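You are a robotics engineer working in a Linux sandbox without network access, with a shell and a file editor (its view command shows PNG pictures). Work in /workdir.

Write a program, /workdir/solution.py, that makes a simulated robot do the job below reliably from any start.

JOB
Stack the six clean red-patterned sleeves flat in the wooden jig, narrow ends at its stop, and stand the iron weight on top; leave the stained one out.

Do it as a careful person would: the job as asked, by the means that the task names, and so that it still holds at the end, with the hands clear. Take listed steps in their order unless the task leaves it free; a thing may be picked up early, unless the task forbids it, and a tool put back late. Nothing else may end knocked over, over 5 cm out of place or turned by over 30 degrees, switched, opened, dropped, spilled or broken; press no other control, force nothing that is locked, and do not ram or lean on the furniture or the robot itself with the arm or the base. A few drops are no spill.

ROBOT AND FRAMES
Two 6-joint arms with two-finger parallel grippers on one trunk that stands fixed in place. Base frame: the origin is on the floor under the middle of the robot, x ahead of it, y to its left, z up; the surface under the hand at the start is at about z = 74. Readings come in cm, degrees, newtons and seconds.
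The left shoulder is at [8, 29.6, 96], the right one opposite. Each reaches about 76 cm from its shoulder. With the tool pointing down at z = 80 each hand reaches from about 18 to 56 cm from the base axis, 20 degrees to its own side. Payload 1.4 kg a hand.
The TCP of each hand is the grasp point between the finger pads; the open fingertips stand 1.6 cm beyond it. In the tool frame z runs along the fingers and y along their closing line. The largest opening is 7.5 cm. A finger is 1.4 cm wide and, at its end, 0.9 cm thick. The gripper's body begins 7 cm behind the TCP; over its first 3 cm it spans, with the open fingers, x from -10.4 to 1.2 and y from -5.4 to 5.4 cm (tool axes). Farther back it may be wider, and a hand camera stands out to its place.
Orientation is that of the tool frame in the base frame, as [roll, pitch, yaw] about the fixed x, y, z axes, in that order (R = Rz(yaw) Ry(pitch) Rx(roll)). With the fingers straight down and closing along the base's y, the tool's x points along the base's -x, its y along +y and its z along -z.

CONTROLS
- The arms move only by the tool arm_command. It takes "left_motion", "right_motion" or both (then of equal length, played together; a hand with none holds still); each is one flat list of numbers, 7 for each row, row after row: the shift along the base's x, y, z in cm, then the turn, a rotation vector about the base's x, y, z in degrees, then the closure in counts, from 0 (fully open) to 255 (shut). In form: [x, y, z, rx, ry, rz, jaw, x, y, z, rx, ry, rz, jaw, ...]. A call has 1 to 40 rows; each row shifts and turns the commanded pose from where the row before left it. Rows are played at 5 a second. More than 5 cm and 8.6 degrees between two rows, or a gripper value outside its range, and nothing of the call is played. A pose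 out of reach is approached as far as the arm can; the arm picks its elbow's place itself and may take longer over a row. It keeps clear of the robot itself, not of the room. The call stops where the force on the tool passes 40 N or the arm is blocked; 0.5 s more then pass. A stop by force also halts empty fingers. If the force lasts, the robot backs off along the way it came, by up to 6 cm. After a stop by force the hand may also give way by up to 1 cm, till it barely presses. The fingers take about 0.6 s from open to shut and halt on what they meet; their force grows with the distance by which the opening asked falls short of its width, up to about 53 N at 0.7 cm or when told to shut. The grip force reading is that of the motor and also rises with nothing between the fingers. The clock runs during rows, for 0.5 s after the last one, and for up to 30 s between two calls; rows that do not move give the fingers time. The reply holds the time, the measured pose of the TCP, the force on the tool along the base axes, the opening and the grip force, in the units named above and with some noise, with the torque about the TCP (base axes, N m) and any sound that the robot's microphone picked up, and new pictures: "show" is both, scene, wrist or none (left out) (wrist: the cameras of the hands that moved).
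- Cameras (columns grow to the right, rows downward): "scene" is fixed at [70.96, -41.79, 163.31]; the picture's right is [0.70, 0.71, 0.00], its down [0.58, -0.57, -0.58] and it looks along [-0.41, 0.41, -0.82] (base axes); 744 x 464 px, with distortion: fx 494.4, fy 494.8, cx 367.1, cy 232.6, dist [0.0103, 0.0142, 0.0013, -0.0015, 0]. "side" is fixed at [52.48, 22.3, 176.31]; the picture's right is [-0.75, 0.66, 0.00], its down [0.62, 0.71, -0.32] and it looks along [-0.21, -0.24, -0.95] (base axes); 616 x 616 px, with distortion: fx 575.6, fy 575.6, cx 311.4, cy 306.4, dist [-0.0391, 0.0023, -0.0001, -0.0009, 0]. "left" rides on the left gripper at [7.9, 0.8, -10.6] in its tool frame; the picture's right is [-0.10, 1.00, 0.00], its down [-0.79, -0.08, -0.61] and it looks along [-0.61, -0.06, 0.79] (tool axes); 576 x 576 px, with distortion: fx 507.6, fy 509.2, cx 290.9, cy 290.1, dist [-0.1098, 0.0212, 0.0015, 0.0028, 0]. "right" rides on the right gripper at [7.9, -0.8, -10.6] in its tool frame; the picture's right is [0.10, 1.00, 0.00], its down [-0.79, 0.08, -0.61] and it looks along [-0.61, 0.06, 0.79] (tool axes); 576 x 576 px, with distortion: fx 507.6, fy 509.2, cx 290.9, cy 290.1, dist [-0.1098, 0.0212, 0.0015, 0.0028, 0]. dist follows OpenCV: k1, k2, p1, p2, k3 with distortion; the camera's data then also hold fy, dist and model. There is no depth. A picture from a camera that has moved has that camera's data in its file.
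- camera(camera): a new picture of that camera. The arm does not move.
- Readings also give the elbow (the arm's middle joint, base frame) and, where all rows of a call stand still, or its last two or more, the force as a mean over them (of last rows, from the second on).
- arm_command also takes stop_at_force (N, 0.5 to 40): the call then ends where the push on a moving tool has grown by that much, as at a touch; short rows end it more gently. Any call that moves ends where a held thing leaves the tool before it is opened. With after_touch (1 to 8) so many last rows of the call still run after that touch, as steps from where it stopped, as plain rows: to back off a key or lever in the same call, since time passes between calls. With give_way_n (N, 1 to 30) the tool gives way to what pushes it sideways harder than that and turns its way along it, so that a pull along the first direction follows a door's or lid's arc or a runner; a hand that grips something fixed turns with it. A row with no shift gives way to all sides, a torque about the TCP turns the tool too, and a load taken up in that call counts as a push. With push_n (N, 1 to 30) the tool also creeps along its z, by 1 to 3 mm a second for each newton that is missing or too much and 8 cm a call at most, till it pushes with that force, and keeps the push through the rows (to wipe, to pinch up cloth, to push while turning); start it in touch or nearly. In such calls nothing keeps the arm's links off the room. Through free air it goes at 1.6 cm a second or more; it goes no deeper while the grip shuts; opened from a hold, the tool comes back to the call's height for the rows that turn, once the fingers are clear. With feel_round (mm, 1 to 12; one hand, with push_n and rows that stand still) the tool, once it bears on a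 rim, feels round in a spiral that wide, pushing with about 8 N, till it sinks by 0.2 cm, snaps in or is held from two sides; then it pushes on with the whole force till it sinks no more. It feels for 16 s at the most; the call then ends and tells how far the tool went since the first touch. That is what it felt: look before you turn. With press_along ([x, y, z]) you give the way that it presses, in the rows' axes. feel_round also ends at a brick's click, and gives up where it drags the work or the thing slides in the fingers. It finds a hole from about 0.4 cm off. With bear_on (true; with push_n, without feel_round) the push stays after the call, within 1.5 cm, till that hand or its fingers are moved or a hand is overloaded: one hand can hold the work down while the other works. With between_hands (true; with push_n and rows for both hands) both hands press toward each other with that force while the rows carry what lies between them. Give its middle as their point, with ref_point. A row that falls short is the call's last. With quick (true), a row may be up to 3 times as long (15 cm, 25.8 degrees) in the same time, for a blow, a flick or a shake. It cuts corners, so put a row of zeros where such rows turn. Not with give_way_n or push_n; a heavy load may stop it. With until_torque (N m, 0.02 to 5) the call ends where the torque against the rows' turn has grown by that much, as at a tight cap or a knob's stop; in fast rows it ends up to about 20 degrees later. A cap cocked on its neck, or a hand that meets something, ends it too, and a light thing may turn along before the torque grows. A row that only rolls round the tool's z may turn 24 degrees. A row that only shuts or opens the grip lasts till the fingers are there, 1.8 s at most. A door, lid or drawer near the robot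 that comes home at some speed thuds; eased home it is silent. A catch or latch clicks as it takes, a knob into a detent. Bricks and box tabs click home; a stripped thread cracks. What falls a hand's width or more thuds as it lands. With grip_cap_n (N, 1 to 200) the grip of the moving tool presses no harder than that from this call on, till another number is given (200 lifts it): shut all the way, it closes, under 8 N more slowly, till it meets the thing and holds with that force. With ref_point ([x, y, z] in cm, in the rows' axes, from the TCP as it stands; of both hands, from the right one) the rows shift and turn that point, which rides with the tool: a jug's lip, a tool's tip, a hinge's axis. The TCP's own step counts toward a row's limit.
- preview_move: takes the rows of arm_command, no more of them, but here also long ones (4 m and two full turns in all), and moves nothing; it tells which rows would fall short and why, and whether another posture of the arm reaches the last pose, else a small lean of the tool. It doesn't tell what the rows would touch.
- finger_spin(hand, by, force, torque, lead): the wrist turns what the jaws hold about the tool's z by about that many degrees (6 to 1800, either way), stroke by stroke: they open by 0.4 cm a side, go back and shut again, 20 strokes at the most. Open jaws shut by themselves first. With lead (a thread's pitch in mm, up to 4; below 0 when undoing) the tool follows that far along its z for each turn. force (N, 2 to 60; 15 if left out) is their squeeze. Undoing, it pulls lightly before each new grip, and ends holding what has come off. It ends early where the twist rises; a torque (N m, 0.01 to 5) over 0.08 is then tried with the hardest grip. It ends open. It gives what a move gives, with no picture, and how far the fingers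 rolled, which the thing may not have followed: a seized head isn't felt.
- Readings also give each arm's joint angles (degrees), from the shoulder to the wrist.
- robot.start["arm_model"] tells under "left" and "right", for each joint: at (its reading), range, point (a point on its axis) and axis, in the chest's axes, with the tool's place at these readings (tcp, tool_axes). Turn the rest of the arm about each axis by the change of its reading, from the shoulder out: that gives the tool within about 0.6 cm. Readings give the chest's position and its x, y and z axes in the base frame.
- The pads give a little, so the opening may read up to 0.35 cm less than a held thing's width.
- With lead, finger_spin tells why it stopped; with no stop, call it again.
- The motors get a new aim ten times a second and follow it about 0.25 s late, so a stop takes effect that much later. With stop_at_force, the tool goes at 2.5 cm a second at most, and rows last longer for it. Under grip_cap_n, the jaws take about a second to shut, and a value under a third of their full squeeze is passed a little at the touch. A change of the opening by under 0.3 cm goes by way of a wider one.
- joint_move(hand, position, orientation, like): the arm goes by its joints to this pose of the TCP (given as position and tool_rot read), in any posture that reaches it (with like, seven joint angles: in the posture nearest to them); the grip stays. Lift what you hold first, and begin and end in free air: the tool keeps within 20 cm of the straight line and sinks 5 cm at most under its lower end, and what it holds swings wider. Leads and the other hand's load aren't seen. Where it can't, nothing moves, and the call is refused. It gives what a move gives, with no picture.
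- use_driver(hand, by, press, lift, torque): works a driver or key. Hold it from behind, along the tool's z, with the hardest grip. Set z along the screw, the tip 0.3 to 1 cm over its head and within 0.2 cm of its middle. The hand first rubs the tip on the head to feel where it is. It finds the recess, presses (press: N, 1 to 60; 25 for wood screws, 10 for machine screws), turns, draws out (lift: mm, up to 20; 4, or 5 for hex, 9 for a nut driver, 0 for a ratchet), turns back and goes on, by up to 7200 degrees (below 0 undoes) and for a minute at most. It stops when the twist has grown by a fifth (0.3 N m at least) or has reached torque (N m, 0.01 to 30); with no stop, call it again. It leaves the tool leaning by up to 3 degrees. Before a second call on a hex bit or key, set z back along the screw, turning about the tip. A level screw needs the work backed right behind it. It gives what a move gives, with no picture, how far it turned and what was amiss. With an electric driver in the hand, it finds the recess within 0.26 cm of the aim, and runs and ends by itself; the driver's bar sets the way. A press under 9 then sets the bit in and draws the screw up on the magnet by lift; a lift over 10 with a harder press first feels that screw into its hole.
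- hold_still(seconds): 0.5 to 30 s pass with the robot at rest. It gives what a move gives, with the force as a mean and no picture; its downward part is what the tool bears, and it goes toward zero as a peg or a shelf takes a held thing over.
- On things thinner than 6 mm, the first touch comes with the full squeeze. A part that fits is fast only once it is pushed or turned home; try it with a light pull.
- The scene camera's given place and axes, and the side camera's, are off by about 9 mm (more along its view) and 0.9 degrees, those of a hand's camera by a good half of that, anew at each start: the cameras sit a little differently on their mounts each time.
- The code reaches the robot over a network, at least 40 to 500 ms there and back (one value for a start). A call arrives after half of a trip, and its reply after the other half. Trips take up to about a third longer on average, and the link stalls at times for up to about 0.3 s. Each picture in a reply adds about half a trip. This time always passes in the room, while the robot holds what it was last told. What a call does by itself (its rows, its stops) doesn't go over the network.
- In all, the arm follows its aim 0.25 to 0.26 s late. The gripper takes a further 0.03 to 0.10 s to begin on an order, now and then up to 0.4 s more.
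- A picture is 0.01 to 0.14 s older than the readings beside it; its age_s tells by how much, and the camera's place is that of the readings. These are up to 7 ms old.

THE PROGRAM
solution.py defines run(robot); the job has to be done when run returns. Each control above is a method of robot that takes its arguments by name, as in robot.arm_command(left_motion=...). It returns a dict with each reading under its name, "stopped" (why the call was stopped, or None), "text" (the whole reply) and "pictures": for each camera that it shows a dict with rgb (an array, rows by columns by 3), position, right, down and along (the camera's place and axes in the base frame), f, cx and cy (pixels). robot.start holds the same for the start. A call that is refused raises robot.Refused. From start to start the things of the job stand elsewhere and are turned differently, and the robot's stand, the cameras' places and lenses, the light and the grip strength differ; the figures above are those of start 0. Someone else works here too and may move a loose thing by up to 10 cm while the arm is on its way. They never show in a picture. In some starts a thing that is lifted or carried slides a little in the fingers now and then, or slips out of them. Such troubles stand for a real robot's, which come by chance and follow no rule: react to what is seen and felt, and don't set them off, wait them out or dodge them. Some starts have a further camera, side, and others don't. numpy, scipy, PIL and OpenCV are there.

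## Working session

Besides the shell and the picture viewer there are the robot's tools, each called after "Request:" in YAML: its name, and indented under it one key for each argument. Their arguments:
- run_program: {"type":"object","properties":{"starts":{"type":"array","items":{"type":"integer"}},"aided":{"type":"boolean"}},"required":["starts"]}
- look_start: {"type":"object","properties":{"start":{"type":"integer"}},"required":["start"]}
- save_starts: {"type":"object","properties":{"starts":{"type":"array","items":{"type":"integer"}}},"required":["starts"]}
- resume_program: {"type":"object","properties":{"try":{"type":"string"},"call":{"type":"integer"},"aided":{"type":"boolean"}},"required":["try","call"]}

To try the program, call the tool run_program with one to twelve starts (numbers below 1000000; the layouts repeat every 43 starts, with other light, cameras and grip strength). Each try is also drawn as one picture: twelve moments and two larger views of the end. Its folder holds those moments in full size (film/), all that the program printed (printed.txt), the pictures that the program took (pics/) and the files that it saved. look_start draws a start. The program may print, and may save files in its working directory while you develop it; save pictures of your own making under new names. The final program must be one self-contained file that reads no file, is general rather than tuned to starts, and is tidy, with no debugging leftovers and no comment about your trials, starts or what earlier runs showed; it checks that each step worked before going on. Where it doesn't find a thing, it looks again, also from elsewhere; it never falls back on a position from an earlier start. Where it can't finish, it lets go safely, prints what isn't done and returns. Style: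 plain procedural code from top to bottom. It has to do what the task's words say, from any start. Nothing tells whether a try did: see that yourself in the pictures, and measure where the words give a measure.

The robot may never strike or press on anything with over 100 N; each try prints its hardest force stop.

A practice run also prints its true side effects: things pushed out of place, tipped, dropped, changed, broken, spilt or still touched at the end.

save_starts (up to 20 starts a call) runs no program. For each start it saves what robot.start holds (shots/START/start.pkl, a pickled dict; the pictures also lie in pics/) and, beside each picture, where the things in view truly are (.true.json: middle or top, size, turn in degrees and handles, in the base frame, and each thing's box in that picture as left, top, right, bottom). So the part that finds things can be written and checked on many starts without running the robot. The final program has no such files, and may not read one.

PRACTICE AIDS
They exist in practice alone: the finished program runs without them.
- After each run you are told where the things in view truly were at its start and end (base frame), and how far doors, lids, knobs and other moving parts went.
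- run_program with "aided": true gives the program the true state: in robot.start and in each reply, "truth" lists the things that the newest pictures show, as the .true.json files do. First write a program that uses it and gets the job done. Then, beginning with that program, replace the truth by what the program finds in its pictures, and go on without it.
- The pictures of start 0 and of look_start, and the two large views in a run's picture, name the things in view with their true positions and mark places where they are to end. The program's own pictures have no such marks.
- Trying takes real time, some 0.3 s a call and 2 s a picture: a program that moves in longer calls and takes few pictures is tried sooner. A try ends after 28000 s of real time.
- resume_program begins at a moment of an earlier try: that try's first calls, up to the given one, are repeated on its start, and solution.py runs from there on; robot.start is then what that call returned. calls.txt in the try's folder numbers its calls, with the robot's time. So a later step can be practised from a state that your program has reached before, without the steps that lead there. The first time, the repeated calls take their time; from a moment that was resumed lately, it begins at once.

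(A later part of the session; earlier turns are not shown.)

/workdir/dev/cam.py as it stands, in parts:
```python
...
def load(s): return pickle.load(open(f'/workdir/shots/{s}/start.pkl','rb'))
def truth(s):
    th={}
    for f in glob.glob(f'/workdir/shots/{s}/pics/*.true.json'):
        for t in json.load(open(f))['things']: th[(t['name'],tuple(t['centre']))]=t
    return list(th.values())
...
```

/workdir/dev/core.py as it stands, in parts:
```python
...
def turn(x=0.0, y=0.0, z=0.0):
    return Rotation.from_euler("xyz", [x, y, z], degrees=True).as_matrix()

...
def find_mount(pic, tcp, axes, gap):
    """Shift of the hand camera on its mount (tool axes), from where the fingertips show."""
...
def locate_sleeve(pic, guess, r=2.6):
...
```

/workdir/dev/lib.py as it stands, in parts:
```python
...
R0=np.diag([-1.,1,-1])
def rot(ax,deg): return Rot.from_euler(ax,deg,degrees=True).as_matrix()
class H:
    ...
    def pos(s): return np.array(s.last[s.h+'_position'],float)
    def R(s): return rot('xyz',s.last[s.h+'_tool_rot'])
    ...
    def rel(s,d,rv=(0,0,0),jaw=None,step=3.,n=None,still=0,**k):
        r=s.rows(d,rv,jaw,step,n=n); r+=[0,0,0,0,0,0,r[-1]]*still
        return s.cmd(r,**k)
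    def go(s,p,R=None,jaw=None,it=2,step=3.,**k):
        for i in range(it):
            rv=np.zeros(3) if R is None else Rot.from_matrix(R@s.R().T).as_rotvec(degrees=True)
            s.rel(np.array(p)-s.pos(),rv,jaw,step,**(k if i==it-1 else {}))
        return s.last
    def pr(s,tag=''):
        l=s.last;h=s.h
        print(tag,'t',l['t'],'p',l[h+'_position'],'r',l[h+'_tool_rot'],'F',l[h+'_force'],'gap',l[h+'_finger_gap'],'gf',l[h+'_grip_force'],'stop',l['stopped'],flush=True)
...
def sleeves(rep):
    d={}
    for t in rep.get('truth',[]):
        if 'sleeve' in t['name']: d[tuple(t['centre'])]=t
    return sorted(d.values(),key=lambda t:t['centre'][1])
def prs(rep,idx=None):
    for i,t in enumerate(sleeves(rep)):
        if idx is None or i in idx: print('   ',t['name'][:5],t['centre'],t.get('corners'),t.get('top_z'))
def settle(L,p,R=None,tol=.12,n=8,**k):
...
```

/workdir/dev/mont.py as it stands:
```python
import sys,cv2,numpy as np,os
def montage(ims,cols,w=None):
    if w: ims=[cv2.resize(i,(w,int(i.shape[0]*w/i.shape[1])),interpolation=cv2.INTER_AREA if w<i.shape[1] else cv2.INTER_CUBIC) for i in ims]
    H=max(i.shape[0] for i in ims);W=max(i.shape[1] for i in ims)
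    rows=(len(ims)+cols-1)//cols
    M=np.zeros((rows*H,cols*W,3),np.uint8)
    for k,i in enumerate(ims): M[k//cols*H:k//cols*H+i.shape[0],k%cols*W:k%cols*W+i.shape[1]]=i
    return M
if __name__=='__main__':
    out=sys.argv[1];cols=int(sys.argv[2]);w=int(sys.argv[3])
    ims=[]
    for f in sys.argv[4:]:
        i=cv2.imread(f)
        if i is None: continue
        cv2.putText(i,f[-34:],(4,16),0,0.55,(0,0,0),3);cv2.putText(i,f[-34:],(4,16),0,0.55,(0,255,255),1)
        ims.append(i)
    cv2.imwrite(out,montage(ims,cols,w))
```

```bash
cd /workdir; cat >> dev/lib.py <<'EOF'

import sys; sys.path.insert(0,'/workdir/dev')
import core
def which(robot):
    import glob
    p=np.array(robot.start['pictures']['scene']['position']);best=None
    for s in range(30):
        q=json.load(open(glob.glob(f'/workdir/shots/{s}/pics/*_scene.json')[0]))['position']
        d=np.linalg.norm(p-q)
        if best is None or d<best[0]: best=(d,s)
    return best[1]
def mount(robot,h):
    st=robot.start
    return core.find_mount(st['pictures'][h],np.array(st[h+'_position']),core.turn(*st[h+'_tool_rot']),st[h+'_finger_gap'])[0]
def wpic(L):
    L.last=L.r.camera(camera=L.h) if L.h not in L.last.get('pictures',{}) else L.last
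    p=dict(L.last['pictures'][L.h]);p['position']=np.array(p['position'])+L.R()@L.m
    return p
def eul(A): return Rot.from_matrix(A).as_euler('xyz',degrees=True)
def jaw(gap): return float(np.clip(255*(1-gap/7.5),0,255))
def nend(t):
    c=np.array(t['corners']);return (c[0]+c[1])/2
def look(L,guess,r=2.6):
    L.rel((0,0,0),n=1,show='wrist')
    g,good=core.locate_sleeve(wpic(L),guess,r)
    print('look',g[0],eul(g[1]),round(good[:32].mean(),2),round(good.mean(),2))
    return g
def aim(L,guess,off,Rt=np.eye(3),n=3):
    "servo the TCP to off (sleeve frame), tool Rt@R0"
    g=guess
    for i in range(n):
        Y=rot('z',eul(g[1])[2])
        settle(L,g[0]+Y@np.array(off),Y@Rt@R0,tol=.5 if i==0 else .12)
        g=look(L,g,2.6 if i==0 else .8)
        if i and np.linalg.norm(g[0]+Y@np.array(off)-L.pos())<.2: break
    return g
def shot(L,tag,idx=(0,1)):
    L.rel((0,0,0),n=1,show='both');L.pr(tag)
    try: r=L.r.camera(camera='side')
    except Exception: r=L.last
    prs(r,idx)
EOF
cat > solution.py <<'EOF'
import sys; sys.path.insert(0,'/workdir/dev')
from lib import *
def run(robot):
    s=which(robot);print('start',s)
    L=H(robot,'left');L.m=mount(robot,'left')
    S=sleeves(robot.start);p=nend(S[0]);print(p)
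    mode=MODES[s]
    if mode=='width':
        L.rel((0,0,0),jaw=jaw(6.3))
        g=aim(L,(p,np.eye(3)),(0.7,0,3.2))
        L.rel((0,0,-4.2),n=5,still=1);shot(L,'down')
        L.rel((0,0,0),jaw=jaw(4),n=3);shot(L,'4')
        L.rel((0,0,0),jaw=255,n=3);shot(L,'0')
    if mode=='top':
        L.rel((0,0,0),jaw=jaw(4.2))
        g=aim(L,(p,np.eye(3)),(2,0,3.2))
        L.rel((0,0,-5.2),n=5,still=1);shot(L,'down')
        L.rel((0,0,0),jaw=jaw(2.5),n=3);shot(L,'4')
        L.rel((0,0,0),jaw=255,n=3);shot(L,'0')
    if mode=='mid':
        L.rel((0,0,0),jaw=jaw(6))
        g=aim(L,(p,np.eye(3)),(2,0,4))
        L.rel((9.5,-.5,0),n=5)
        L.rel((0,0,-5),n=5,still=1);shot(L,'down')
        L.rel((0,0,0),jaw=jaw(4),n=3);shot(L,'4')
        L.rel((0,0,0),jaw=255,n=3);shot(L,'0')
    L.rel((0,0,8),n=6);shot(L,'up')
    L.rel((0,0,10),n=6,still=3);shot(L,'up')
MODES={}
import cam
EOF
python3 - <<'EOF'
import sys;sys.path.insert(0,'/workdir/dev')
from cam import *
for s in range(30):
    T=truth(s);S=sorted([t for t in T if 'sleeve' in t['name']],key=lambda t:t['centre'][1]);W=[t for t in T if 'weight' in t['name']]
    print(s,len(S),S[0]['corners'][0][0],S[0]['centre'][1],W[0]['centre'] if W else None,load(s)['pictures']['scene']['position'])
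EOF
```

```text
0 7 24.7 -3.1 [55.5, -6.5, 76.3] [ 70.96 -41.79 163.31]
1 7 29.7 -3.2 [63.7, -15.8, 76.3] [ 69.58 -56.68 157.92]
2 7 19.7 -8.2 [64.8, -29.9, 76.3] [  63.13 -115.24  154.37]
3 7 19.7 1.8 [51.8, 5.4, 76.3] [ 61.81 -47.98 159.12]
4 7 24.7 6.8 [58.3, 2.4, 76.3] [ 69.23 -38.24 165.8 ]
5 7 29.7 -8.2 [73.0, -17.4, 76.3] [  63.7  -107.4   165.44]
6 7 24.7 -3.2 [63.2, -19.2, 76.3] [ 64.5  -59.83 156.58]
7 7 29.7 -3.1 [63.5, -12.7, 76.3] [ 59.82 -60.57 156.74]
8 7 19.7 -3.2 [63.4, -16.2, 76.3] [ 57.05 -76.23 139.  ]
9 7 29.7 1.8 [70.0, -17.4, 76.3] [ 78.17 -51.38 159.45]
10 7 29.7 -8.1 [63.2, -21.0, 76.3] [ 67.82 -56.05 161.33]
11 7 29.7 -3.1 [70.1, -8.1, 76.3] [ 61.38 -73.76 142.53]
12 7 19.7 -8.2 [59.0, -15.3, 76.3] [ 64.5  -56.9  159.39]
13 7 29.7 6.9 [64.6, 9.7, 76.3] [ 77.94 -93.95 162.01]
14 7 24.7 1.9 [66.6, -4.7, 76.3] [ 69.99 -83.52 179.5 ]
15 7 19.7 6.8 [55.2, -6.8, 76.3] [ 65.13 -44.84 161.13]
16 7 19.7 -3.2 [55.2, -15.7, 76.3] [ 61.93 -52.1  159.81]
17 7 29.7 -8.1 [63.5, -16.0, 76.3] [ 74.62 -54.22 159.1 ]
18 7 29.7 -8.2 [69.2, -18.0, 76.3] [ 79.78 -62.29 152.53]
19 7 24.7 -8.2 [65.2, -14.1, 76.3] [ 68.18 -54.72 161.28]
20 7 19.7 -3.2 [58.4, -16.3, 76.3] [ 72.11 -53.47 154.35]
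21 7 24.7 -8.2 [65.6, -20.0, 76.3] [ 68.85 -77.24 191.64]
22 7 24.7 6.8 [58.0, 3.4, 76.3] [ 58.23 -58.92 152.26]
23 7 29.7 -8.2 [62.9, -21.0, 76.3] [ 62.59 -62.04 158.35]
24 7 24.7 -8.1 [64.7, -20.2, 76.3] [ 44.07 -78.67 145.72]
25 7 29.7 1.9 [63.6, -21.0, 76.3] [ 48.55 -61.21 158.19]
26 7 29.7 -3.2 [61.7, -17.9, 76.3] [ 61.06 -95.04 172.89]
27 7 29.7 -3.2 [68.5, -23.0, 76.3] [ 66.55 -59.62 158.28]
28 7 24.7 -8.2 [59.7, -32.3, 76.3] [ 43.68 -75.89 150.54]
29 7 19.7 -8.2 [54.8, -29.7, 76.3] [ 68.   -48.99 164.28]
```

```bash
cd /workdir; sed -i "s/^MODES={}/MODES={1:'width',7:'top',11:'mid'}/; /^import cam/d" solution.py
```

```text
(no output)
```

Request:
run_program:
  starts: [1,7,11]
  aided: true

```text
start 1: the program ran to its end; ended at 35 s after 25 calls; force stops 0; side effects: none; picture: runs/011_start1/film.png
truly, at the start (base frame, cm): red-patterned sleeve middle [43.4, 39.2, 75.0]; red-patterned sleeve middle [43.7, 31.9, 75.0]; red-patterned sleeve middle [44.0, 25.1, 75.0]; red-patterned sleeve middle [43.4, 17.9, 75.0]; red-patterned sleeve middle [44.0, 3.9, 75.0]; red-patterned sleeve middle [43.4, -3.2, 75.0]; round iron weight middle [63.7, -15.8, 76.3], turned -60.0 degrees; red locking key middle [33.5, -37.0, 75.0], turned -83.0 degrees; steel printing frame middle [36.0, -54.5, 74.9], turned -90.0 degrees; red locking key middle [41.5, -37.0, 75.0], turned -98.0 degrees; stained red-patterned sleeve middle [43.7, 11.1, 75.0]; spit picture block middle [52.8, -41.5, 75.2], turned -2.0 degrees; letter r block middle [52.8, -48.0, 75.2], turned -96.0 degrees; letter a block middle [52.8, -35.0, 75.2], turned -87.0 degrees; letter a block middle [60.5, -46.1, 75.2], turned 88.0 degrees; letter o block middle [60.5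, -40.6, 75.2], turned -85.0 degrees
truly, at the end (base frame, cm): red-patterned sleeve middle [43.4, 39.2, 75.0]; red-patterned sleeve middle [43.7, 31.9, 75.0]; red-patterned sleeve middle [44.0, 25.1, 75.0]; red-patterned sleeve middle [43.4, 17.9, 75.0]; red-patterned sleeve middle [44.3, 4.0, 75.0]; red-patterned sleeve middle [43.6, -3.0, 75.0]; round iron weight middle [63.7, -15.8, 76.3], turned -60.0 degrees; red locking key middle [33.5, -37.0, 75.0], turned -83.0 degrees; steel printing frame middle [36.0, -54.5, 74.9], turned -90.0 degrees; red locking key middle [41.5, -37.0, 75.0], turned -98.0 degrees; stained red-patterned sleeve middle [43.8, 11.2, 75.0]; spit picture block middle [52.8, -41.5, 75.2], turned -2.0 degrees; letter r block middle [52.8, -48.0, 75.2], turned -96.0 degrees; letter a block middle [52.8, -35.0, 75.2], turned -87.0 degrees; letter a block middle [60.5, -46.1, 75.2], turned 88.0 degrees; letter o block middle [60.5, -40.6, 75.2], turned -85.0 degrees
start 1
[29.7 -3.  75. ]
settle 2 [-0.11 -0.06 -0.21] [ 0.1 -0.1  0.1]
look [28.17 -3.97 75.81] [-0.89  1.16 -0.1 ] 1.0 0.71
settle 5 [0.05 0.05 0.02] [-0.  -0.1 -0.2]
look [28.16 -3.87 75.84] [-0.9   1.58  0.02] 1.0 0.82
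down t 17.7 p [29.13, -4.43, 76.75] r [-178.6, 1.1, -179.8] F [0.3, -0.7, 2.7] gap 6.3 gf 0.0 stop None
    red-p [43.4, -3.2, 75.0] [[29.8, -0.2, 74.7], [29.7, -5.8, 74.9], [56.4, -9.3, 75.0], [56.6, 2.7, 75.1]] 75.1
    red-p [44.0, 3.9, 75.0] [[30.3, 6.8, 75.0], [30.3, 1.2, 75.0], [57.1, -2.1, 75.0], [57.1, 9.9, 75.1]] 75.1
4 t 20.5 p [29.11, -4.42, 76.69] r [-178.6, 1.1, -179.9] F [0.8, -1.7, 2.9] gap 3.97 gf 0.0 stop None
    red-p [43.5, -3.3, 75.0] [[29.7, -5.4, 74.7], [56.3, -9.9, 75.0], [56.9, 2.1, 75.1], [30.0, 0.2, 74.6]] 75.1
    red-p [44.1, 3.9, 75.0] [[30.4, 6.7, 75.0], [30.4, 1.1, 75.0], [57.2, -2.1, 75.0], [57.2, 9.9, 75.1]] 75.1
0 t 27.9 p [29.02, -4.3, 76.55] r [-178.8, 1.1, -179.9] F [-0.5, 0.1, 1.5] gap 0.02 gf 0.0 stop None
    red-p [43.6, -3.0, 75.0] [[29.8, -4.4, 74.3], [56.1, -10.3, 75.0], [57.3, 1.6, 75.1], [30.3, 1.2, 74.7]] 75.2
    red-p [44.3, 4.0, 75.0] [[30.6, 7.1, 75.0], [30.5, 1.5, 75.0], [57.2, -2.3, 75.0], [57.5, 9.7, 75.1]] 75.1
up t 31.1 p [28.43, -3.44, 82.38] r [179.1, -0.6, -179.9] F [-1.8, 1.7, -4.1] gap 0.02 gf 0.1 stop None
    red-p [43.6, -3.0, 75.0] [[29.7, -4.4, 75.0], [56.1, -10.3, 75.0], [57.3, 1.6, 75.1], [30.3, 1.2, 75.0]] 75.1
    red-p [44.3, 4.0, 75.0] [[30.6, 7.1, 75.0], [30.5, 1.5, 75.0], [57.2, -2.3, 75.0], [57.5, 9.7, 75.1]] 75.1
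up t 34.8 p [28.82, -3.77, 92.41] r [179.2, -0.5, -180.0] F [0.0, 1.4, -3.8] gap 0.02 gf 0.1 stop None
    red-p [43.6, -3.0, 75.0] [[29.7, -4.4, 75.0], [56.1, -10.3, 75.0], [57.3, 1.6, 75.1], [30.3, 1.2, 75.0]] 75.1
    red-p [44.3, 4.0, 75.0] [[30.6, 7.1, 75.0], [30.5, 1.5, 75.0], [57.2, -2.3, 75.0], [57.5, 9.7, 75.1]] 75.1

start 7: the program ran to its end; ended at 37 s after 33 calls; force stops 0; side effects: none; picture: runs/011_start7/film.png
truly, at the start (base frame, cm): red-patterned sleeve middle [43.4, 39.2, 75.0]; red-patterned sleeve middle [43.7, 31.9, 75.0]; red-patterned sleeve middle [44.0, 25.1, 75.0]; red-patterned sleeve middle [43.4, 17.9, 75.0]; red-patterned sleeve middle [44.0, 4.0, 75.0]; red-patterned sleeve middle [43.4, -3.1, 75.0]; round iron weight middle [63.5, -12.7, 76.3], turned -23.0 degrees; red locking key middle [33.5, -37.0, 75.0], turned -83.0 degrees; red locking key middle [41.5, -37.0, 75.0], turned -98.0 degrees; steel printing frame middle [36.0, -54.5, 74.9], turned -90.0 degrees; stained red-patterned sleeve middle [43.7, 11.2, 75.0]; spit picture block middle [52.8, -41.5, 75.2], turned -2.0 degrees; letter r block middle [52.8, -48.0, 75.2], turned -96.0 degrees; letter a block middle [52.8, -35.0, 75.2], turned -87.0 degrees; letter o block middle [60.5, -40.5, 75.2], turned -85.0 degrees; letter a block middle [60.5, -46.1, 75.2], turned 88.0 degrees
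truly, at the end (base frame, cm): red-patterned sleeve middle [43.4, 39.2, 75.0]; red-patterned sleeve middle [43.7, 31.9, 75.0]; red-patterned sleeve middle [44.0, 25.1, 75.0]; red-patterned sleeve middle [43.4, 17.9, 75.0]; red-patterned sleeve middle [44.0, 4.0, 75.0]; red-patterned sleeve middle [42.3, -5.2, 75.0]; round iron weight middle [63.5, -12.7, 76.3], turned -23.0 degrees; red locking key middle [33.5, -37.0, 75.0], turned -83.0 degrees; red locking key middle [41.5, -37.0, 75.0], turned -98.0 degrees; steel printing frame middle [36.0, -54.5, 74.9], turned -90.0 degrees; stained red-patterned sleeve middle [43.7, 11.2, 75.0]; spit picture block middle [52.8, -41.5, 75.2], turned -2.0 degrees; letter r block middle [52.8, -48.0, 75.2], turned -96.0 degrees; letter a block middle [52.8, -35.0, 75.2], turned -87.0 degrees; letter o block middle [60.5, -40.5, 75.2], turned -85.0 degrees; letter a block middle [60.5, -46.1, 75.2], turned 88.0 degrees
start 7
[29.7 -3.  75. ]
settle 2 [-0.14 -0.15 -0.22] [ 0.   0.2 -0. ]
look [28.78 -4.2  74.3 ] [-1.28  2.83 -2.36] 0.75 0.63
settle 7 [-0.14  0.19  0.11] [ 0.42  0.38 -0.16]
look [28.35 -3.51 75.74] [-3.83  8.84 -3.74] 0.94 0.53
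settle 4 [-0.01 -0.06 -0.09] [-0.1   0.01  0.26]
look [28.47 -3.67 75.85] [-0.13 10.1  -3.  ] 0.91 0.55
down t 25.8 p [30.73, -4.28, 76.43] r [-178.1, 1.2, 176.1] F [-1.1, 0.2, 6.3] gap 4.18 gf 0.1 stop None
    red-p [43.0, -3.3, 75.2] [[29.7, -0.3, 74.0], [29.6, -5.9, 74.0], [56.0, -9.4, 75.0], [56.2, 2.6, 75.1]] 75.9
    red-p [44.0, 4.0, 75.0] [[30.3, 6.8, 75.0], [30.3, 1.2, 75.0], [57.0, -2.1, 75.0], [57.1, 9.9, 75.1]] 75.1
4 t 28.2 p [30.61, -4.27, 76.35] r [-178.1, 0.9, 176.0] F [-0.8, 1.1, 5.7] gap 2.52 gf 0.1 stop None
    red-p [42.9, -4.0, 75.1] [[29.5, -1.1, 74.0], [29.4, -6.7, 74.0], [55.9, -10.1, 75.0], [55.9, 1.9, 75.1]] 75.8
    red-p [44.0, 4.0, 75.0] [[30.3, 6.8, 75.0], [30.3, 1.2, 75.0], [57.0, -2.1, 75.0], [57.1, 9.9, 75.1]] 75.1
0 t 31.0 p [30.52, -4.24, 76.27] r [-178.0, 0.6, 176.1] F [1.5, -1.5, 4.6] gap 0.0 gf 42.2 stop None
    red-p [42.7, -5.4, 75.1] [[29.3, -2.4, 74.0], [29.1, -8.0, 74.1], [55.7, -11.5, 75.0], [55.8, 0.5, 75.1]] 75.7
    red-p [44.0, 4.0, 75.0] [[30.3, 6.8, 75.0], [30.3, 1.2, 75.0], [57.0, -2.1, 75.0], [57.1, 9.9, 75.1]] 75.1
up t 33.8 p [29.79, -3.45, 81.49] r [-179.8, -1.2, 175.9] F [0.1, 1.2, -3.0] gap 0.0 gf 42.6 stop None
    red-p [42.3, -5.2, 75.0] [[28.5, -7.6, 74.9], [55.2, -11.7, 75.0], [55.6, 0.3, 75.1], [28.7, -2.0, 74.9]] 75.1
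    red-p [44.0, 4.0, 75.0] [[30.3, 6.8, 75.0], [30.3, 1.2, 75.0], [57.0, -2.1, 75.0], [57.1, 9.9, 75.1]] 75.1
up t 37.2 p [30.08, -3.58, 91.32] r [-179.8, -1.2, 176.0] F [-0.2, 0.8, -2.9] gap 0.0 gf 42.4 stop None
    red-p [42.3, -5.2, 75.0] [[28.5, -7.6, 74.9], [55.2, -11.7, 75.0], [55.6, 0.3, 75.1], [28.7, -2.0, 74.9]] 75.1
    red-p [44.0, 4.0, 75.0] [[30.3, 6.8, 75.0], [30.3, 1.2, 75.0], [57.0, -2.1, 75.0], [57.1, 9.9, 75.1]] 75.1

start 11: the program ran to its end; ended at 39 s after 34 calls; force stops 0; side effects: red sleeve is still touched; picture: runs/011_start11/film.png
truly, at the start (base frame, cm): red-patterned sleeve middle [43.4, 39.2, 75.0]; red-patterned sleeve middle [43.7, 31.9, 75.0]; red-patterned sleeve middle [44.0, 25.1, 75.0]; red-patterned sleeve middle [43.4, 17.9, 75.0]; red-patterned sleeve middle [44.0, 4.0, 75.0]; red-patterned sleeve middle [43.4, -3.1, 75.0]; round iron weight middle [70.1, -8.1, 76.3], turned -48.0 degrees; red locking key middle [33.5, -37.0, 75.0], turned -83.0 degrees; red locking key middle [41.5, -37.0, 75.0], turned -98.0 degrees; steel printing frame middle [36.0, -54.5, 74.9], turned -90.0 degrees; stained red-patterned sleeve middle [43.7, 11.2, 75.0]; spit picture block middle [52.8, -41.5, 75.2], turned -2.0 degrees; letter r block middle [52.8, -48.0, 75.2], turned -96.0 degrees; letter a block middle [52.8, -35.0, 75.2], turned -87.0 degrees; letter o block middle [60.5, -40.5, 75.2], turned -85.0 degrees; letter a block middle [60.5, -46.1, 75.2], turned 88.0 degrees
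truly, at the end (base frame, cm): red-patterned sleeve middle [43.4, 39.2, 75.0]; red-patterned sleeve middle [43.7, 31.9, 75.0]; red-patterned sleeve middle [44.0, 25.1, 75.0]; red-patterned sleeve middle [43.3, 17.9, 75.0]; red-patterned sleeve middle [42.8, 3.5, 75.0]; red-patterned sleeve middle [45.9, -4.5, 84.6]; round iron weight middle [70.1, -8.1, 76.3], turned -48.0 degrees; stained red-patterned sleeve middle [42.9, 10.8, 75.0]; red locking key middle [33.5, -37.0, 75.0], turned -83.0 degrees; red locking key middle [41.5, -37.0, 75.0], turned -98.0 degrees; steel printing frame middle [36.0, -54.5, 74.9], turned -90.0 degrees; spit picture block middle [52.8, -41.5, 75.2], turned -2.0 degrees; letter a block middle [52.8, -35.0, 75.2], turned -87.0 degrees; letter r block middle [52.8, -48.0, 75.2], turned -96.0 degrees; letter m block middle [60.5, -35.0, 75.2], turned -94.0 degrees; letter o block middle [60.5, -40.5, 75.2], turned -85.0 degrees
start 11
[29.7 -3.  75. ]
settle 2 [ 0.02 -0.08 -0.31] [ 0.2 -0.1 -0. ]
look [28.28 -4.78 75.51] [-1.89  4.27  0.5 ] 0.97 0.74
settle 4 [-0.05  0.08  0.03] [-0.   0.2 -0.4]
look [28.04 -4.73 75.49] [-2.84  4.96 -0.7 ] 0.94 0.76
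settle 7 [ 0.21 -0.28  0.45] [-0.5  -0.29  0.21]
look [28.08 -4.63 75.72] [-5.22  3.15 -0.33] 0.91 0.79
down t 27.8 p [39.84, -5.64, 76.82] r [-178.8, 1.1, 179.2] F [2.6, -2.6, 6.5] gap 5.99 gf 0.0 stop None
    red-p [43.4, -3.2, 75.0] [[29.7, -0.2, 75.0], [29.7, -5.8, 75.0], [56.4, -9.3, 75.0], [56.6, 2.7, 75.1]] 75.1
    red-p [44.0, 4.0, 75.0] [[30.3, 6.8, 75.0], [30.3, 1.2, 75.0], [57.1, -2.1, 75.0], [57.1, 9.9, 75.1]] 75.1
4 t 30.4 p [39.9, -5.93, 76.78] r [-178.0, 1.1, 179.1] F [7.2, -6.9, 6.7] gap 3.97 gf 0.0 stop None
    red-p [43.6, -2.5, 75.0] [[29.8, -4.9, 75.0], [56.5, -8.9, 75.0], [56.9, 3.1, 75.1], [30.0, 0.7, 75.0]] 75.1
    red-p [44.0, 4.0, 75.0] [[30.3, 6.9, 75.0], [30.3, 1.3, 75.0], [57.1, -2.1, 75.0], [57.1, 9.9, 75.1]] 75.1
0 t 33.2 p [39.94, -6.19, 76.81] r [-177.3, 1.2, 179.1] F [2.4, -2.8, 5.9] gap 0.17 gf 54.8 stop None
    red-p [43.1, -3.2, 76.4] [[31.0, -7.1, 77.6], [54.8, -9.0, 79.0], [55.6, 2.9, 77.5], [30.2, -1.6, 77.9]] 79.0
    red-p [43.1, 2.8, 75.1] [[29.3, 4.2, 74.7], [30.0, -1.4, 74.7], [56.3, -2.1, 75.1], [55.6, 9.8, 75.1]] 75.6
up t 36.2 p [39.44, -5.45, 82.37] r [-179.2, 0.0, 179.0] F [-5.1, 4.3, -0.1] gap 0.17 gf 55.2 stop None
    red-p [42.5, -2.2, 81.4] [[30.3, -5.8, 83.0], [54.2, -7.6, 85.0], [55.1, 3.8, 81.6], [29.4, -0.4, 81.9]] 85.0
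    red-p [42.8, 3.5, 75.0] [[29.0, 5.6, 75.0], [29.2, 0.1, 75.0], [56.2, -1.9, 75.0], [55.6, 10.1, 75.1]] 75.1
up t 38.5 p [43.5, -8.54, 86.7] r [-171.1, 10.2, 179.6] F [-9.2, 9.9, -4.8] gap 0.17 gf 55.4 stop None
    red-p [45.9, -4.5, 84.6] [[33.0, -2.7, 82.5], [33.5, -7.8, 84.7], [56.7, -9.2, 90.9], [58.3, 1.8, 86.3]] 90.9
    red-p [42.8, 3.5, 75.0] [[29.0, 5.6, 75.0], [29.2, 0.1, 75.0], [56.2, -1.9, 75.0], [55.6, 10.1, 75.1]] 75.1
```

```bash
cd /workdir; ls runs/011_start11/pics/*.png | tr '\n' ' '; python3 dev/mont.py dev/m1.png 3 576 $(ls runs/011_start11/pics/*_left.png | tail -5) $(ls runs/011_start11/pics/*_scene.png | tail -1); tail -8 runs/011_start11/calls.txt | cut -c1-300
```

```text
runs/011_start11/pics/000_left.png runs/011_start11/pics/000_right.png runs/011_start11/pics/000_scene.png runs/011_start11/pics/000_side.png runs/011_start11/pics/005_left.png runs/011_start11/pics/011_left.png runs/011_start11/pics/022_left.png runs/011_start11/pics/025_left.png runs/011_start11/pics/025_scene.png runs/011_start11/pics/026_side.png runs/011_start11/pics/028_left.png runs/011_start11/pics/028_scene.png runs/011_start11/pics/029_side.png runs/011_start11/pics/031_left.png runs/011_start11/pics/031_scene.png runs/011_start11/pics/032_side.png runs/011_start11/pics/034_left.png runs/011_start11/pics/034_scene.png runs/011_start11/pics/035_side.png runs/011_start11/pics/037_left.png runs/011_start11/pics/037_scene.png runs/011_start11/pics/038_side.png 27 33.2 s arm_command
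28 33.5 s camera
29 35.3 s arm_command
30 36.2 s arm_command
31 36.4 s camera
32 37.7 s arm_command
33 38.5 s arm_command
34 38.8 s camera
```

View /workdir/dev/m1.png

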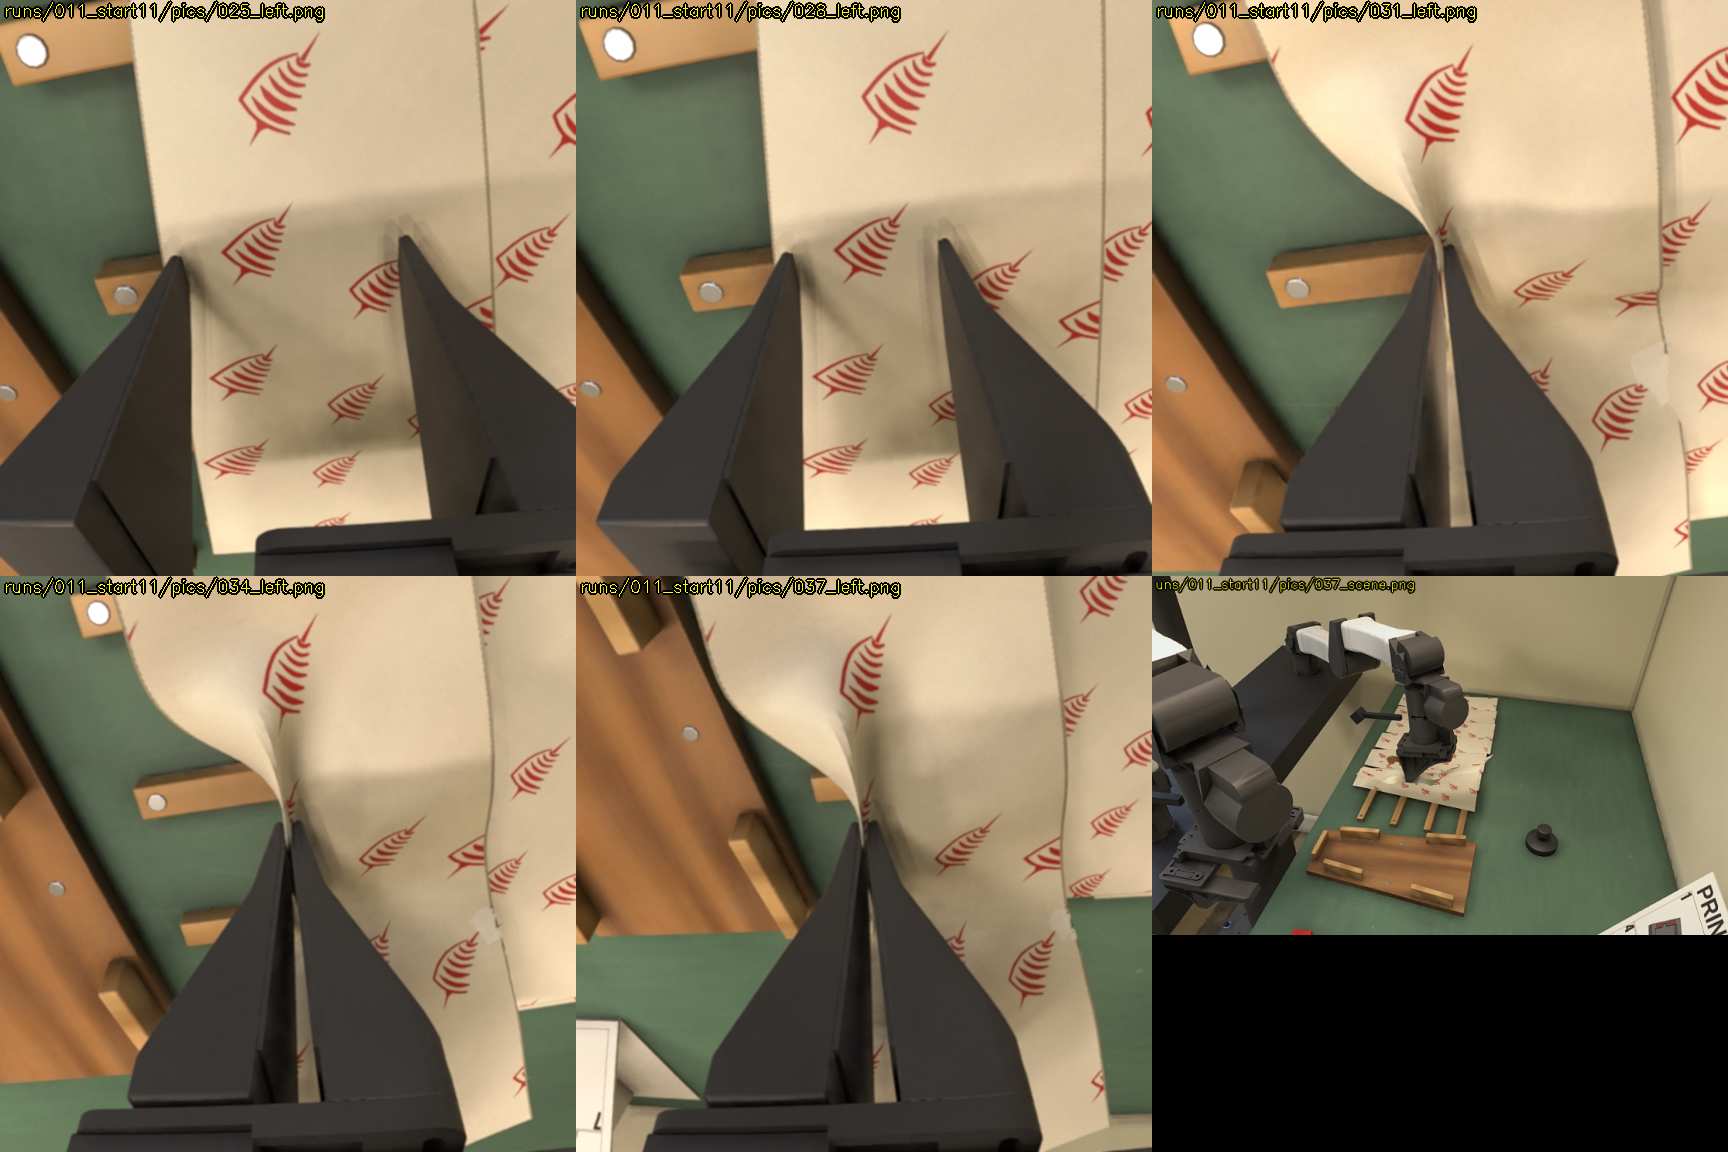

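```bash
cd /workdir; cat >> dev/lib.py <<'EOF'
def frame(t):
    c=np.array(t['corners']);e=[np.linalg.norm(c[i]-c[(i+1)%4]) for i in range(4)];k=int(np.argmin(e))
    a=(c[k]+c[(k+1)%4])/2;b=(c[(k+2)%4]+c[(k+3)%4])/2
    return a,np.degrees(np.arctan2(*(b-a)[1::-1]))
def tr(L,idx=(0,1),cam='side',tag=''):
    r=L.r.camera(camera=cam)
    for i,t in enumerate(sleeves(r)):
        if i in idx:
            a,y=frame(t);print('   ',tag,i,t['name'][:5],'nend',a,'yaw %.1f'%y,'z',[c[2] for c in t['corners']],t['top_z'])
    return sleeves(r)
EOF
cat > solution.py <<'EOF'
import sys; sys.path.insert(0,'/workdir/dev')
from lib import *
def run(robot):
    s=which(robot);print('start',s)
    L=H(robot,'right');L.m=mount(robot,'right')
    S=sleeves(robot.start);p=nend(S[0]);print(p)
    L.go((33,-10,90),R0,it=1)
    g=aim(L,(p,np.eye(3)),(3,0,4),n=1)
    off=g[0]-p;print('off',off)
    for x,y,gap,push in TR[s]:
        print('TRIAL',x,y,gap,push)
        a,yaw=frame(S[0]);Y=rot('z',yaw)
        L.jaw=jaw(gap)
        settle(L,a+off+Y@np.array([x,y,3.]),Y@R0,tol=.3,n=4)
        L.rel((0,0,-2.5),n=3)
        L.rel((0,0,0),n=3,push_n=push,show='wrist');L.pr('down')
        L.rel((0,0,0),n=6,jaw=255,push_n=push,show='wrist');L.pr('shut');print(L.last['text'][:200])
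        z=L.pos()[2]
        L.rel((0,0,8),n=6,show='wrist');L.pr('up');tr(L)
        L.rel((0,0,-6.5),n=5);L.pr('dn')
        L.rel((0,0,0),jaw=jaw(gap),n=3);L.rel((0,0,5),n=3);S=tr(L)
TR={1:[(11.5,0,5.5,10),(15,-.5,5.5,10),(8,0,4.5,10),(11.5,0,4,15)],7:[(15,-2.8,5,6),(8,-2.2,4.5,6),(11.5,-2.5,4.5,6)]}
EOF
```

```text
(no output)
```

Request:
run_program:
  starts: [1,7]
  aided: true

```text
start 1: the program ran to its end; ended at 86 s after 52 calls; force stops 0; side effects: none; picture: runs/012_start1/film.png
truly, at the start (base frame, cm): red-patterned sleeve middle [43.4, 39.2, 75.0]; red-patterned sleeve middle [43.7, 31.9, 75.0]; red-patterned sleeve middle [44.0, 25.1, 75.0]; red-patterned sleeve middle [43.4, 17.9, 75.0]; red-patterned sleeve middle [44.0, 3.9, 75.0]; red-patterned sleeve middle [43.4, -3.2, 75.0]; round iron weight middle [63.7, -15.8, 76.3], turned -60.0 degrees; red locking key middle [33.5, -37.0, 75.0], turned -83.0 degrees; steel printing frame middle [36.0, -54.5, 74.9], turned -90.0 degrees; red locking key middle [41.5, -37.0, 75.0], turned -98.0 degrees; stained red-patterned sleeve middle [43.7, 11.1, 75.0]; spit picture block middle [52.8, -41.5, 75.2], turned -2.0 degrees; letter r block middle [52.8, -48.0, 75.2], turned -96.0 degrees; letter a block middle [52.8, -35.0, 75.2], turned -87.0 degrees; letter a block middle [60.5, -46.1, 75.2], turned 88.0 degrees; letter o block middle [60.5, -40.6, 75.2], turned -85.0 degrees
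truly, at the end (base frame, cm): red-patterned sleeve middle [43.4, 39.2, 75.0]; red-patterned sleeve middle [43.7, 31.9, 75.0]; red-patterned sleeve middle [44.0, 25.1, 75.0]; red-patterned sleeve middle [43.4, 17.9, 75.0]; red-patterned sleeve middle [41.9, 2.0, 75.0]; red-patterned sleeve middle [42.4, -6.6, 77.5]; round iron weight middle [63.7, -15.8, 76.3], turned -60.0 degrees; stained red-patterned sleeve middle [43.0, 11.8, 75.0]; red locking key middle [41.5, -37.0, 75.0], turned -98.0 degrees; letter a block middle [52.8, -35.0, 75.2], turned -87.0 degrees; red locking key middle [33.5, -37.0, 75.0], turned -83.0 degrees; letter m block middle [60.5, -35.0, 75.2], turned -94.0 degrees; spit picture block middle [52.8, -41.5, 75.2], turned -2.0 degrees; letter o block middle [60.5, -40.6, 75.2], turned -85.0 degrees; letter r block middle [52.8, -48.0, 75.2], turned -96.0 degrees; letter a block middle [60.5, -46.1, 75.2], turned 88.0 degrees
 [42.94, -3.35, 78.29] r [-178.6, -2.3, -176.2] F [0.4, 0.9, -2.9] gap 0.26 gf 15.6 stop None
     0 red-p nend [29.85 -6.   77.9 ] yaw 6.0 z [77.9, 77.9, 83.5, 81.7] 83.6
     1 red-p nend [28.55  1.9  74.9 ] yaw -0.4 z [74.9, 74.9, 75.0, 75.1] 75.1
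dn t 45.2 p [43.69, -2.86, 76.58] r [-179.8, -0.1, -176.2] F [-1.2, -0.5, 8.6] gap 0.27 gf 16.4 stop None
     0 red-p nend [30.3 -7.  77.5] yaw 4.8 z [77.0, 78.0, 81.2, 80.5] 81.2
     1 red-p nend [28.55  1.7  74.4 ] yaw 2.0 z [74.2, 74.6, 75.1, 75.1] 76.0
TRIAL 8 0 4.5 10
settle 3 [-0.11 -0.03 -0.14] [-0.13  0.39  0.16]
down t 59.6 p [37.78, -6.14, 79.37] r [178.7, 2.5, -175.3] F [1.1, 0.9, 2.1] gap 4.51 gf 0.1 stop None
shut t 61.9 p [37.85, -6.08, 77.02] r [178.9, 2.2, -175.3] F [1.1, 0.4, 3.3] gap 0.0 gf 38.8 stop None
t: 61.9
left_position: [29.79, 15.4, 96.56]
left_tool_rot: [179.9, 0.5, 179.5]
left_force: [0.1, 0.1, 1.0]
left_mean force: [-0.23, -0.11, 0.01]
left_torque: [0.02, -0.03, 0.0]
left_finger_gap: 7.49
l
up t 63.9 p [37.14, -6.61, 82.5] r [179.9, 0.3, -175.3] F [0.2, -0.7, -3.0] gap 0.0 gf 39.2 stop None
     0 red-p nend [31.15 -8.55 81.3 ] yaw 10.8 z [81.4, 81.2, 83.5, 79.2] 83.5
     1 red-p nend [28.25  1.25 74.85] yaw 3.2 z [74.8, 74.9, 75.0, 75.1] 75.1
dn t 65.9 p [37.56, -6.24, 78.43] r [179.2, 1.7, -175.3] F [1.0, 0.0, 2.6] gap 0.0 gf 39.1 stop None
     0 red-p nend [31.25 -8.95 80.95] yaw 13.4 z [81.0, 80.9, 83.5, 79.3] 83.5
     1 red-p nend [28.25  1.25 74.85] yaw 3.2 z [74.8, 74.9, 75.0, 75.1] 75.1
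TRIAL 11.5 0 4 15
settle 3 [ 0.09 -0.08 -0.35] [ 0.1   0.02 -0.46]
down t 76.4 p [41.48, -6.48, 81.28] r [179.9, 0.6, -166.4] F [-1.0, 0.7, 2.3] gap 4.02 gf 0.1 stop None
shut t 78.5 p [41.51, -6.46, 78.19] r [179.9, 0.5, -166.3] F [0.0, 0.5, 2.7] gap 0.01 gf 38.3 stop None
t: 78.5
left_position: [29.79, 15.4, 96.56]
left_tool_rot: [179.9, 0.5, 179.5]
left_force: [-0.2, -0.2, 0.1]
left_mean force: [-0.01, 0.08, -0.05]
left_torque: [-0.02, -0.01, 0.02]
left_finger_gap: 7.
up t 80.5 p [40.88, -6.94, 83.35] r [-179.3, -1.8, -166.4] F [-1.5, -0.3, -3.0] gap 0.01 gf 38.0 stop None
     0 red-p nend [31.25 -8.95 80.9 ] yaw 13.4 z [81.0, 80.8, 83.5, 79.2] 83.5
     1 red-p nend [28.25  1.25 74.85] yaw 3.2 z [74.8, 74.9, 75.0, 75.1] 75.1
dn t 82.5 p [41.38, -6.59, 79.63] r [-179.9, 0.1, -166.4] F [0.0, 0.2, 2.7] gap 0.01 gf 38.6 stop None
     0 red-p nend [31.25 -8.95 80.9 ] yaw 13.4 z [81.0, 80.8, 83.5, 79.2] 83.5
     1 red-p nend [28.25  1.25 74.85] yaw 3.2 z [74.8, 74.9, 75.0, 75.1] 75.1

start 7: the program ran to its end; ended at 59 s after 39 calls; force stops 0; side effects: none; picture: runs/012_start7/film.png
truly, at the start (base frame, cm): red-patterned sleeve middle [43.4, 39.2, 75.0]; red-patterned sleeve middle [43.7, 31.9, 75.0]; red-patterned sleeve middle [44.0, 25.1, 75.0]; red-patterned sleeve middle [43.4, 17.9, 75.0]; red-patterned sleeve middle [44.0, 4.0, 75.0]; red-patterned sleeve middle [43.4, -3.1, 75.0]; round iron weight middle [63.5, -12.7, 76.3], turned -23.0 degrees; red locking key middle [33.5, -37.0, 75.0], turned -83.0 degrees; red locking key middle [41.5, -37.0, 75.0], turned -98.0 degrees; steel printing frame middle [36.0, -54.5, 74.9], turned -90.0 degrees; stained red-patterned sleeve middle [43.7, 11.2, 75.0]; spit picture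 block middle [52.8, -41.5, 75.2], turned -2.0 degrees; letter r block middle [52.8, -48.0, 75.2], turned -96.0 degrees; letter a block middle [52.8, -35.0, 75.2], turned -87.0 degrees; letter o block middle [60.5, -40.5, 75.2], turned -85.0 degrees; letter a block middle [60.5, -46.1, 75.2], turned 88.0 degrees
truly, at the end (base frame, cm): red-patterned sleeve middle [43.4, 39.2, 75.0]; red-patterned sleeve middle [43.7, 31.9, 75.0]; red-patterned sleeve middle [44.0, 25.1, 75.0]; red-patterned sleeve middle [43.4, 17.9, 75.0]; red-patterned sleeve middle [43.9, 3.9, 75.0]; red-patterned sleeve middle [39.3, -6.4, 74.9]; round iron weight middle [63.5, -12.7, 76.3], turned -23.0 degrees; stained red-patterned sleeve middle [43.7, 11.6, 75.0]; red locking key middle [33.5, -37.0, 75.0], turned -83.0 degrees; red locking key middle [41.5, -37.0, 75.0], turned -98.0 degrees; letter a block middle [52.8, -35.0, 75.2], turned -87.0 degrees; letter m block middle [60.5, -35.0, 75.2], turned -94.0 degrees; spit picture block middle [52.8, -41.5, 75.2], turned -2.0 degrees; letter o block middle [60.5, -40.5, 75.2], turned -85.0 degrees; letter r block middle [52.8, -48.0, 75.2], turned -96.0 degrees
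er_gap: 7.52
l
up t 19.3 p [42.83, -5.13, 79.26] r [-178.6, -2.2, 179.6] F [-0.4, -0.4, -2.6] gap 0.0 gf 41.8 stop None
     0 red-p nend [28.95 -6.4  74.8 ] yaw 0.9 z [74.8, 74.8, 75.3, 75.1] 75.4
     1 red-p nend [30.4  2.9 75. ] yaw -2.4 z [75.0, 75.0, 75.1, 75.0] 75.1
dn t 21.1 p [43.6, -4.64, 75.91] r [-179.8, -0.2, 179.6] F [0.3, 0.1, 2.7] gap 0.0 gf 42.3 stop None
     0 red-p nend [28.2 -4.6 74.6] yaw -0.6 z [74.6, 74.6, 75.0, 75.1] 75.4
     1 red-p nend [30.3  4.8 75. ] yaw -4.0 z [75.0, 75.0, 75.1, 75.0] 75.1
TRIAL 8 -2.2 4.5 6
settle 3 [-0.06 -0.02 -0.28] [-0.2   0.5  -0.14]
down t 30.5 p [35.58, -5.21, 76.34] r [178.5, 2.1, 179.4] F [0.7, -0.1, 3.4] gap 4.51 gf 0.1 stop None
shut t 37.1 p [35.73, -5.14, 75.72] r [178.2, 2.5, 179.2] F [-3.9, -2.4, 8.9] gap 0.01 gf 0.1 stop None
t: 37.1
left_position: [32.32, 22.93, 96.54]
left_tool_rot: [179.4, 0.3, 179.9]
left_force: [0.4, 0.3, 0.7]
left_mean force: [0.29, 0.15, 0.01]
left_torque: [0.03, 0.02, 0.05]
left_finger_gap: 7.52
le
up t 39.0 p [34.79, -5.85, 80.39] r [179.9, 0.4, 179.2] F [0.2, -0.9, -2.4] gap 0.01 gf 0.0 stop None
     0 red-p nend [27.  -6.7 74.2] yaw 1.9 z [74.2, 74.2, 75.0, 75.1] 75.4
     1 red-p nend [30.3  4.8 75. ] yaw -3.9 z [75.0, 75.0, 75.1, 75.0] 75.1
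dn t 40.7 p [35.51, -5.23, 76.28] r [178.9, 1.8, 179.1] F [1.5, -0.7, 2.7] gap 0.01 gf 0.0 stop None
     0 red-p nend [26.75 -3.7  74.5 ] yaw -4.6 z [74.5, 75.0, 75.1, 74.5] 75.1
     1 red-p nend [30.3  4.8 75. ] yaw -3.9 z [75.0, 75.0, 75.1, 75.0] 75.1
TRIAL 11.5 -2.5 4.5 6
settle 3 [ 0.26  0.04 -0.05] [ 0.37 -0.43 -0.01]
down t 49.2 p [36.72, -5.8, 75.96] r [-179.7, -0.4, 175.3] F [-4.3, -2.8, 6.4] gap 4.48 gf 0.1 stop None
shut t 52.8 p [36.81, -5.6, 75.74] r [179.7, -0.4, 175.2] F [-6.4, -2.5, 8.8] gap 0.0 gf 38.4 stop None
t: 52.8
left_position: [32.32, 22.93, 96.54]
left_tool_rot: [179.4, 0.3, 179.9]
left_force: [0.7, -0.8, 1.3]
left_mean force: [0.21, -0.08, 0.16]
left_torque: [-0.01, -0.02, 0.01]
left_finger_gap: 7.5
up t 54.7 p [36.52, -5.9, 80.4] r [-179.3, -1.4, 175.2] F [0.1, -1.1, -3.2] gap 0.0 gf 38.0 stop None
     0 red-p nend [26.3  -7.65 74.2 ] yaw 3.8 z [74.2, 74.2, 74.8, 75.1] 75.3
     1 red-p nend [30.3  4.8 75. ] yaw -3.9 z [75.0, 75.0, 75.1, 75.0] 75.1
dn t 56.4 p [37.15, -5.4, 76.28] r [179.6, 0.0, 175.2] F [-0.2, 0.2, 2.4] gap 0.0 gf 38.9 stop None
     0 red-p nend [25.7 -6.9 74. ] yaw 2.1 z [74.0, 74.0, 74.8, 75.1] 75.3
     1 red-p nend [30.3  4.8 75. ] yaw -3.9 z [75.0, 75.0, 75.1, 75.0] 75.1
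```

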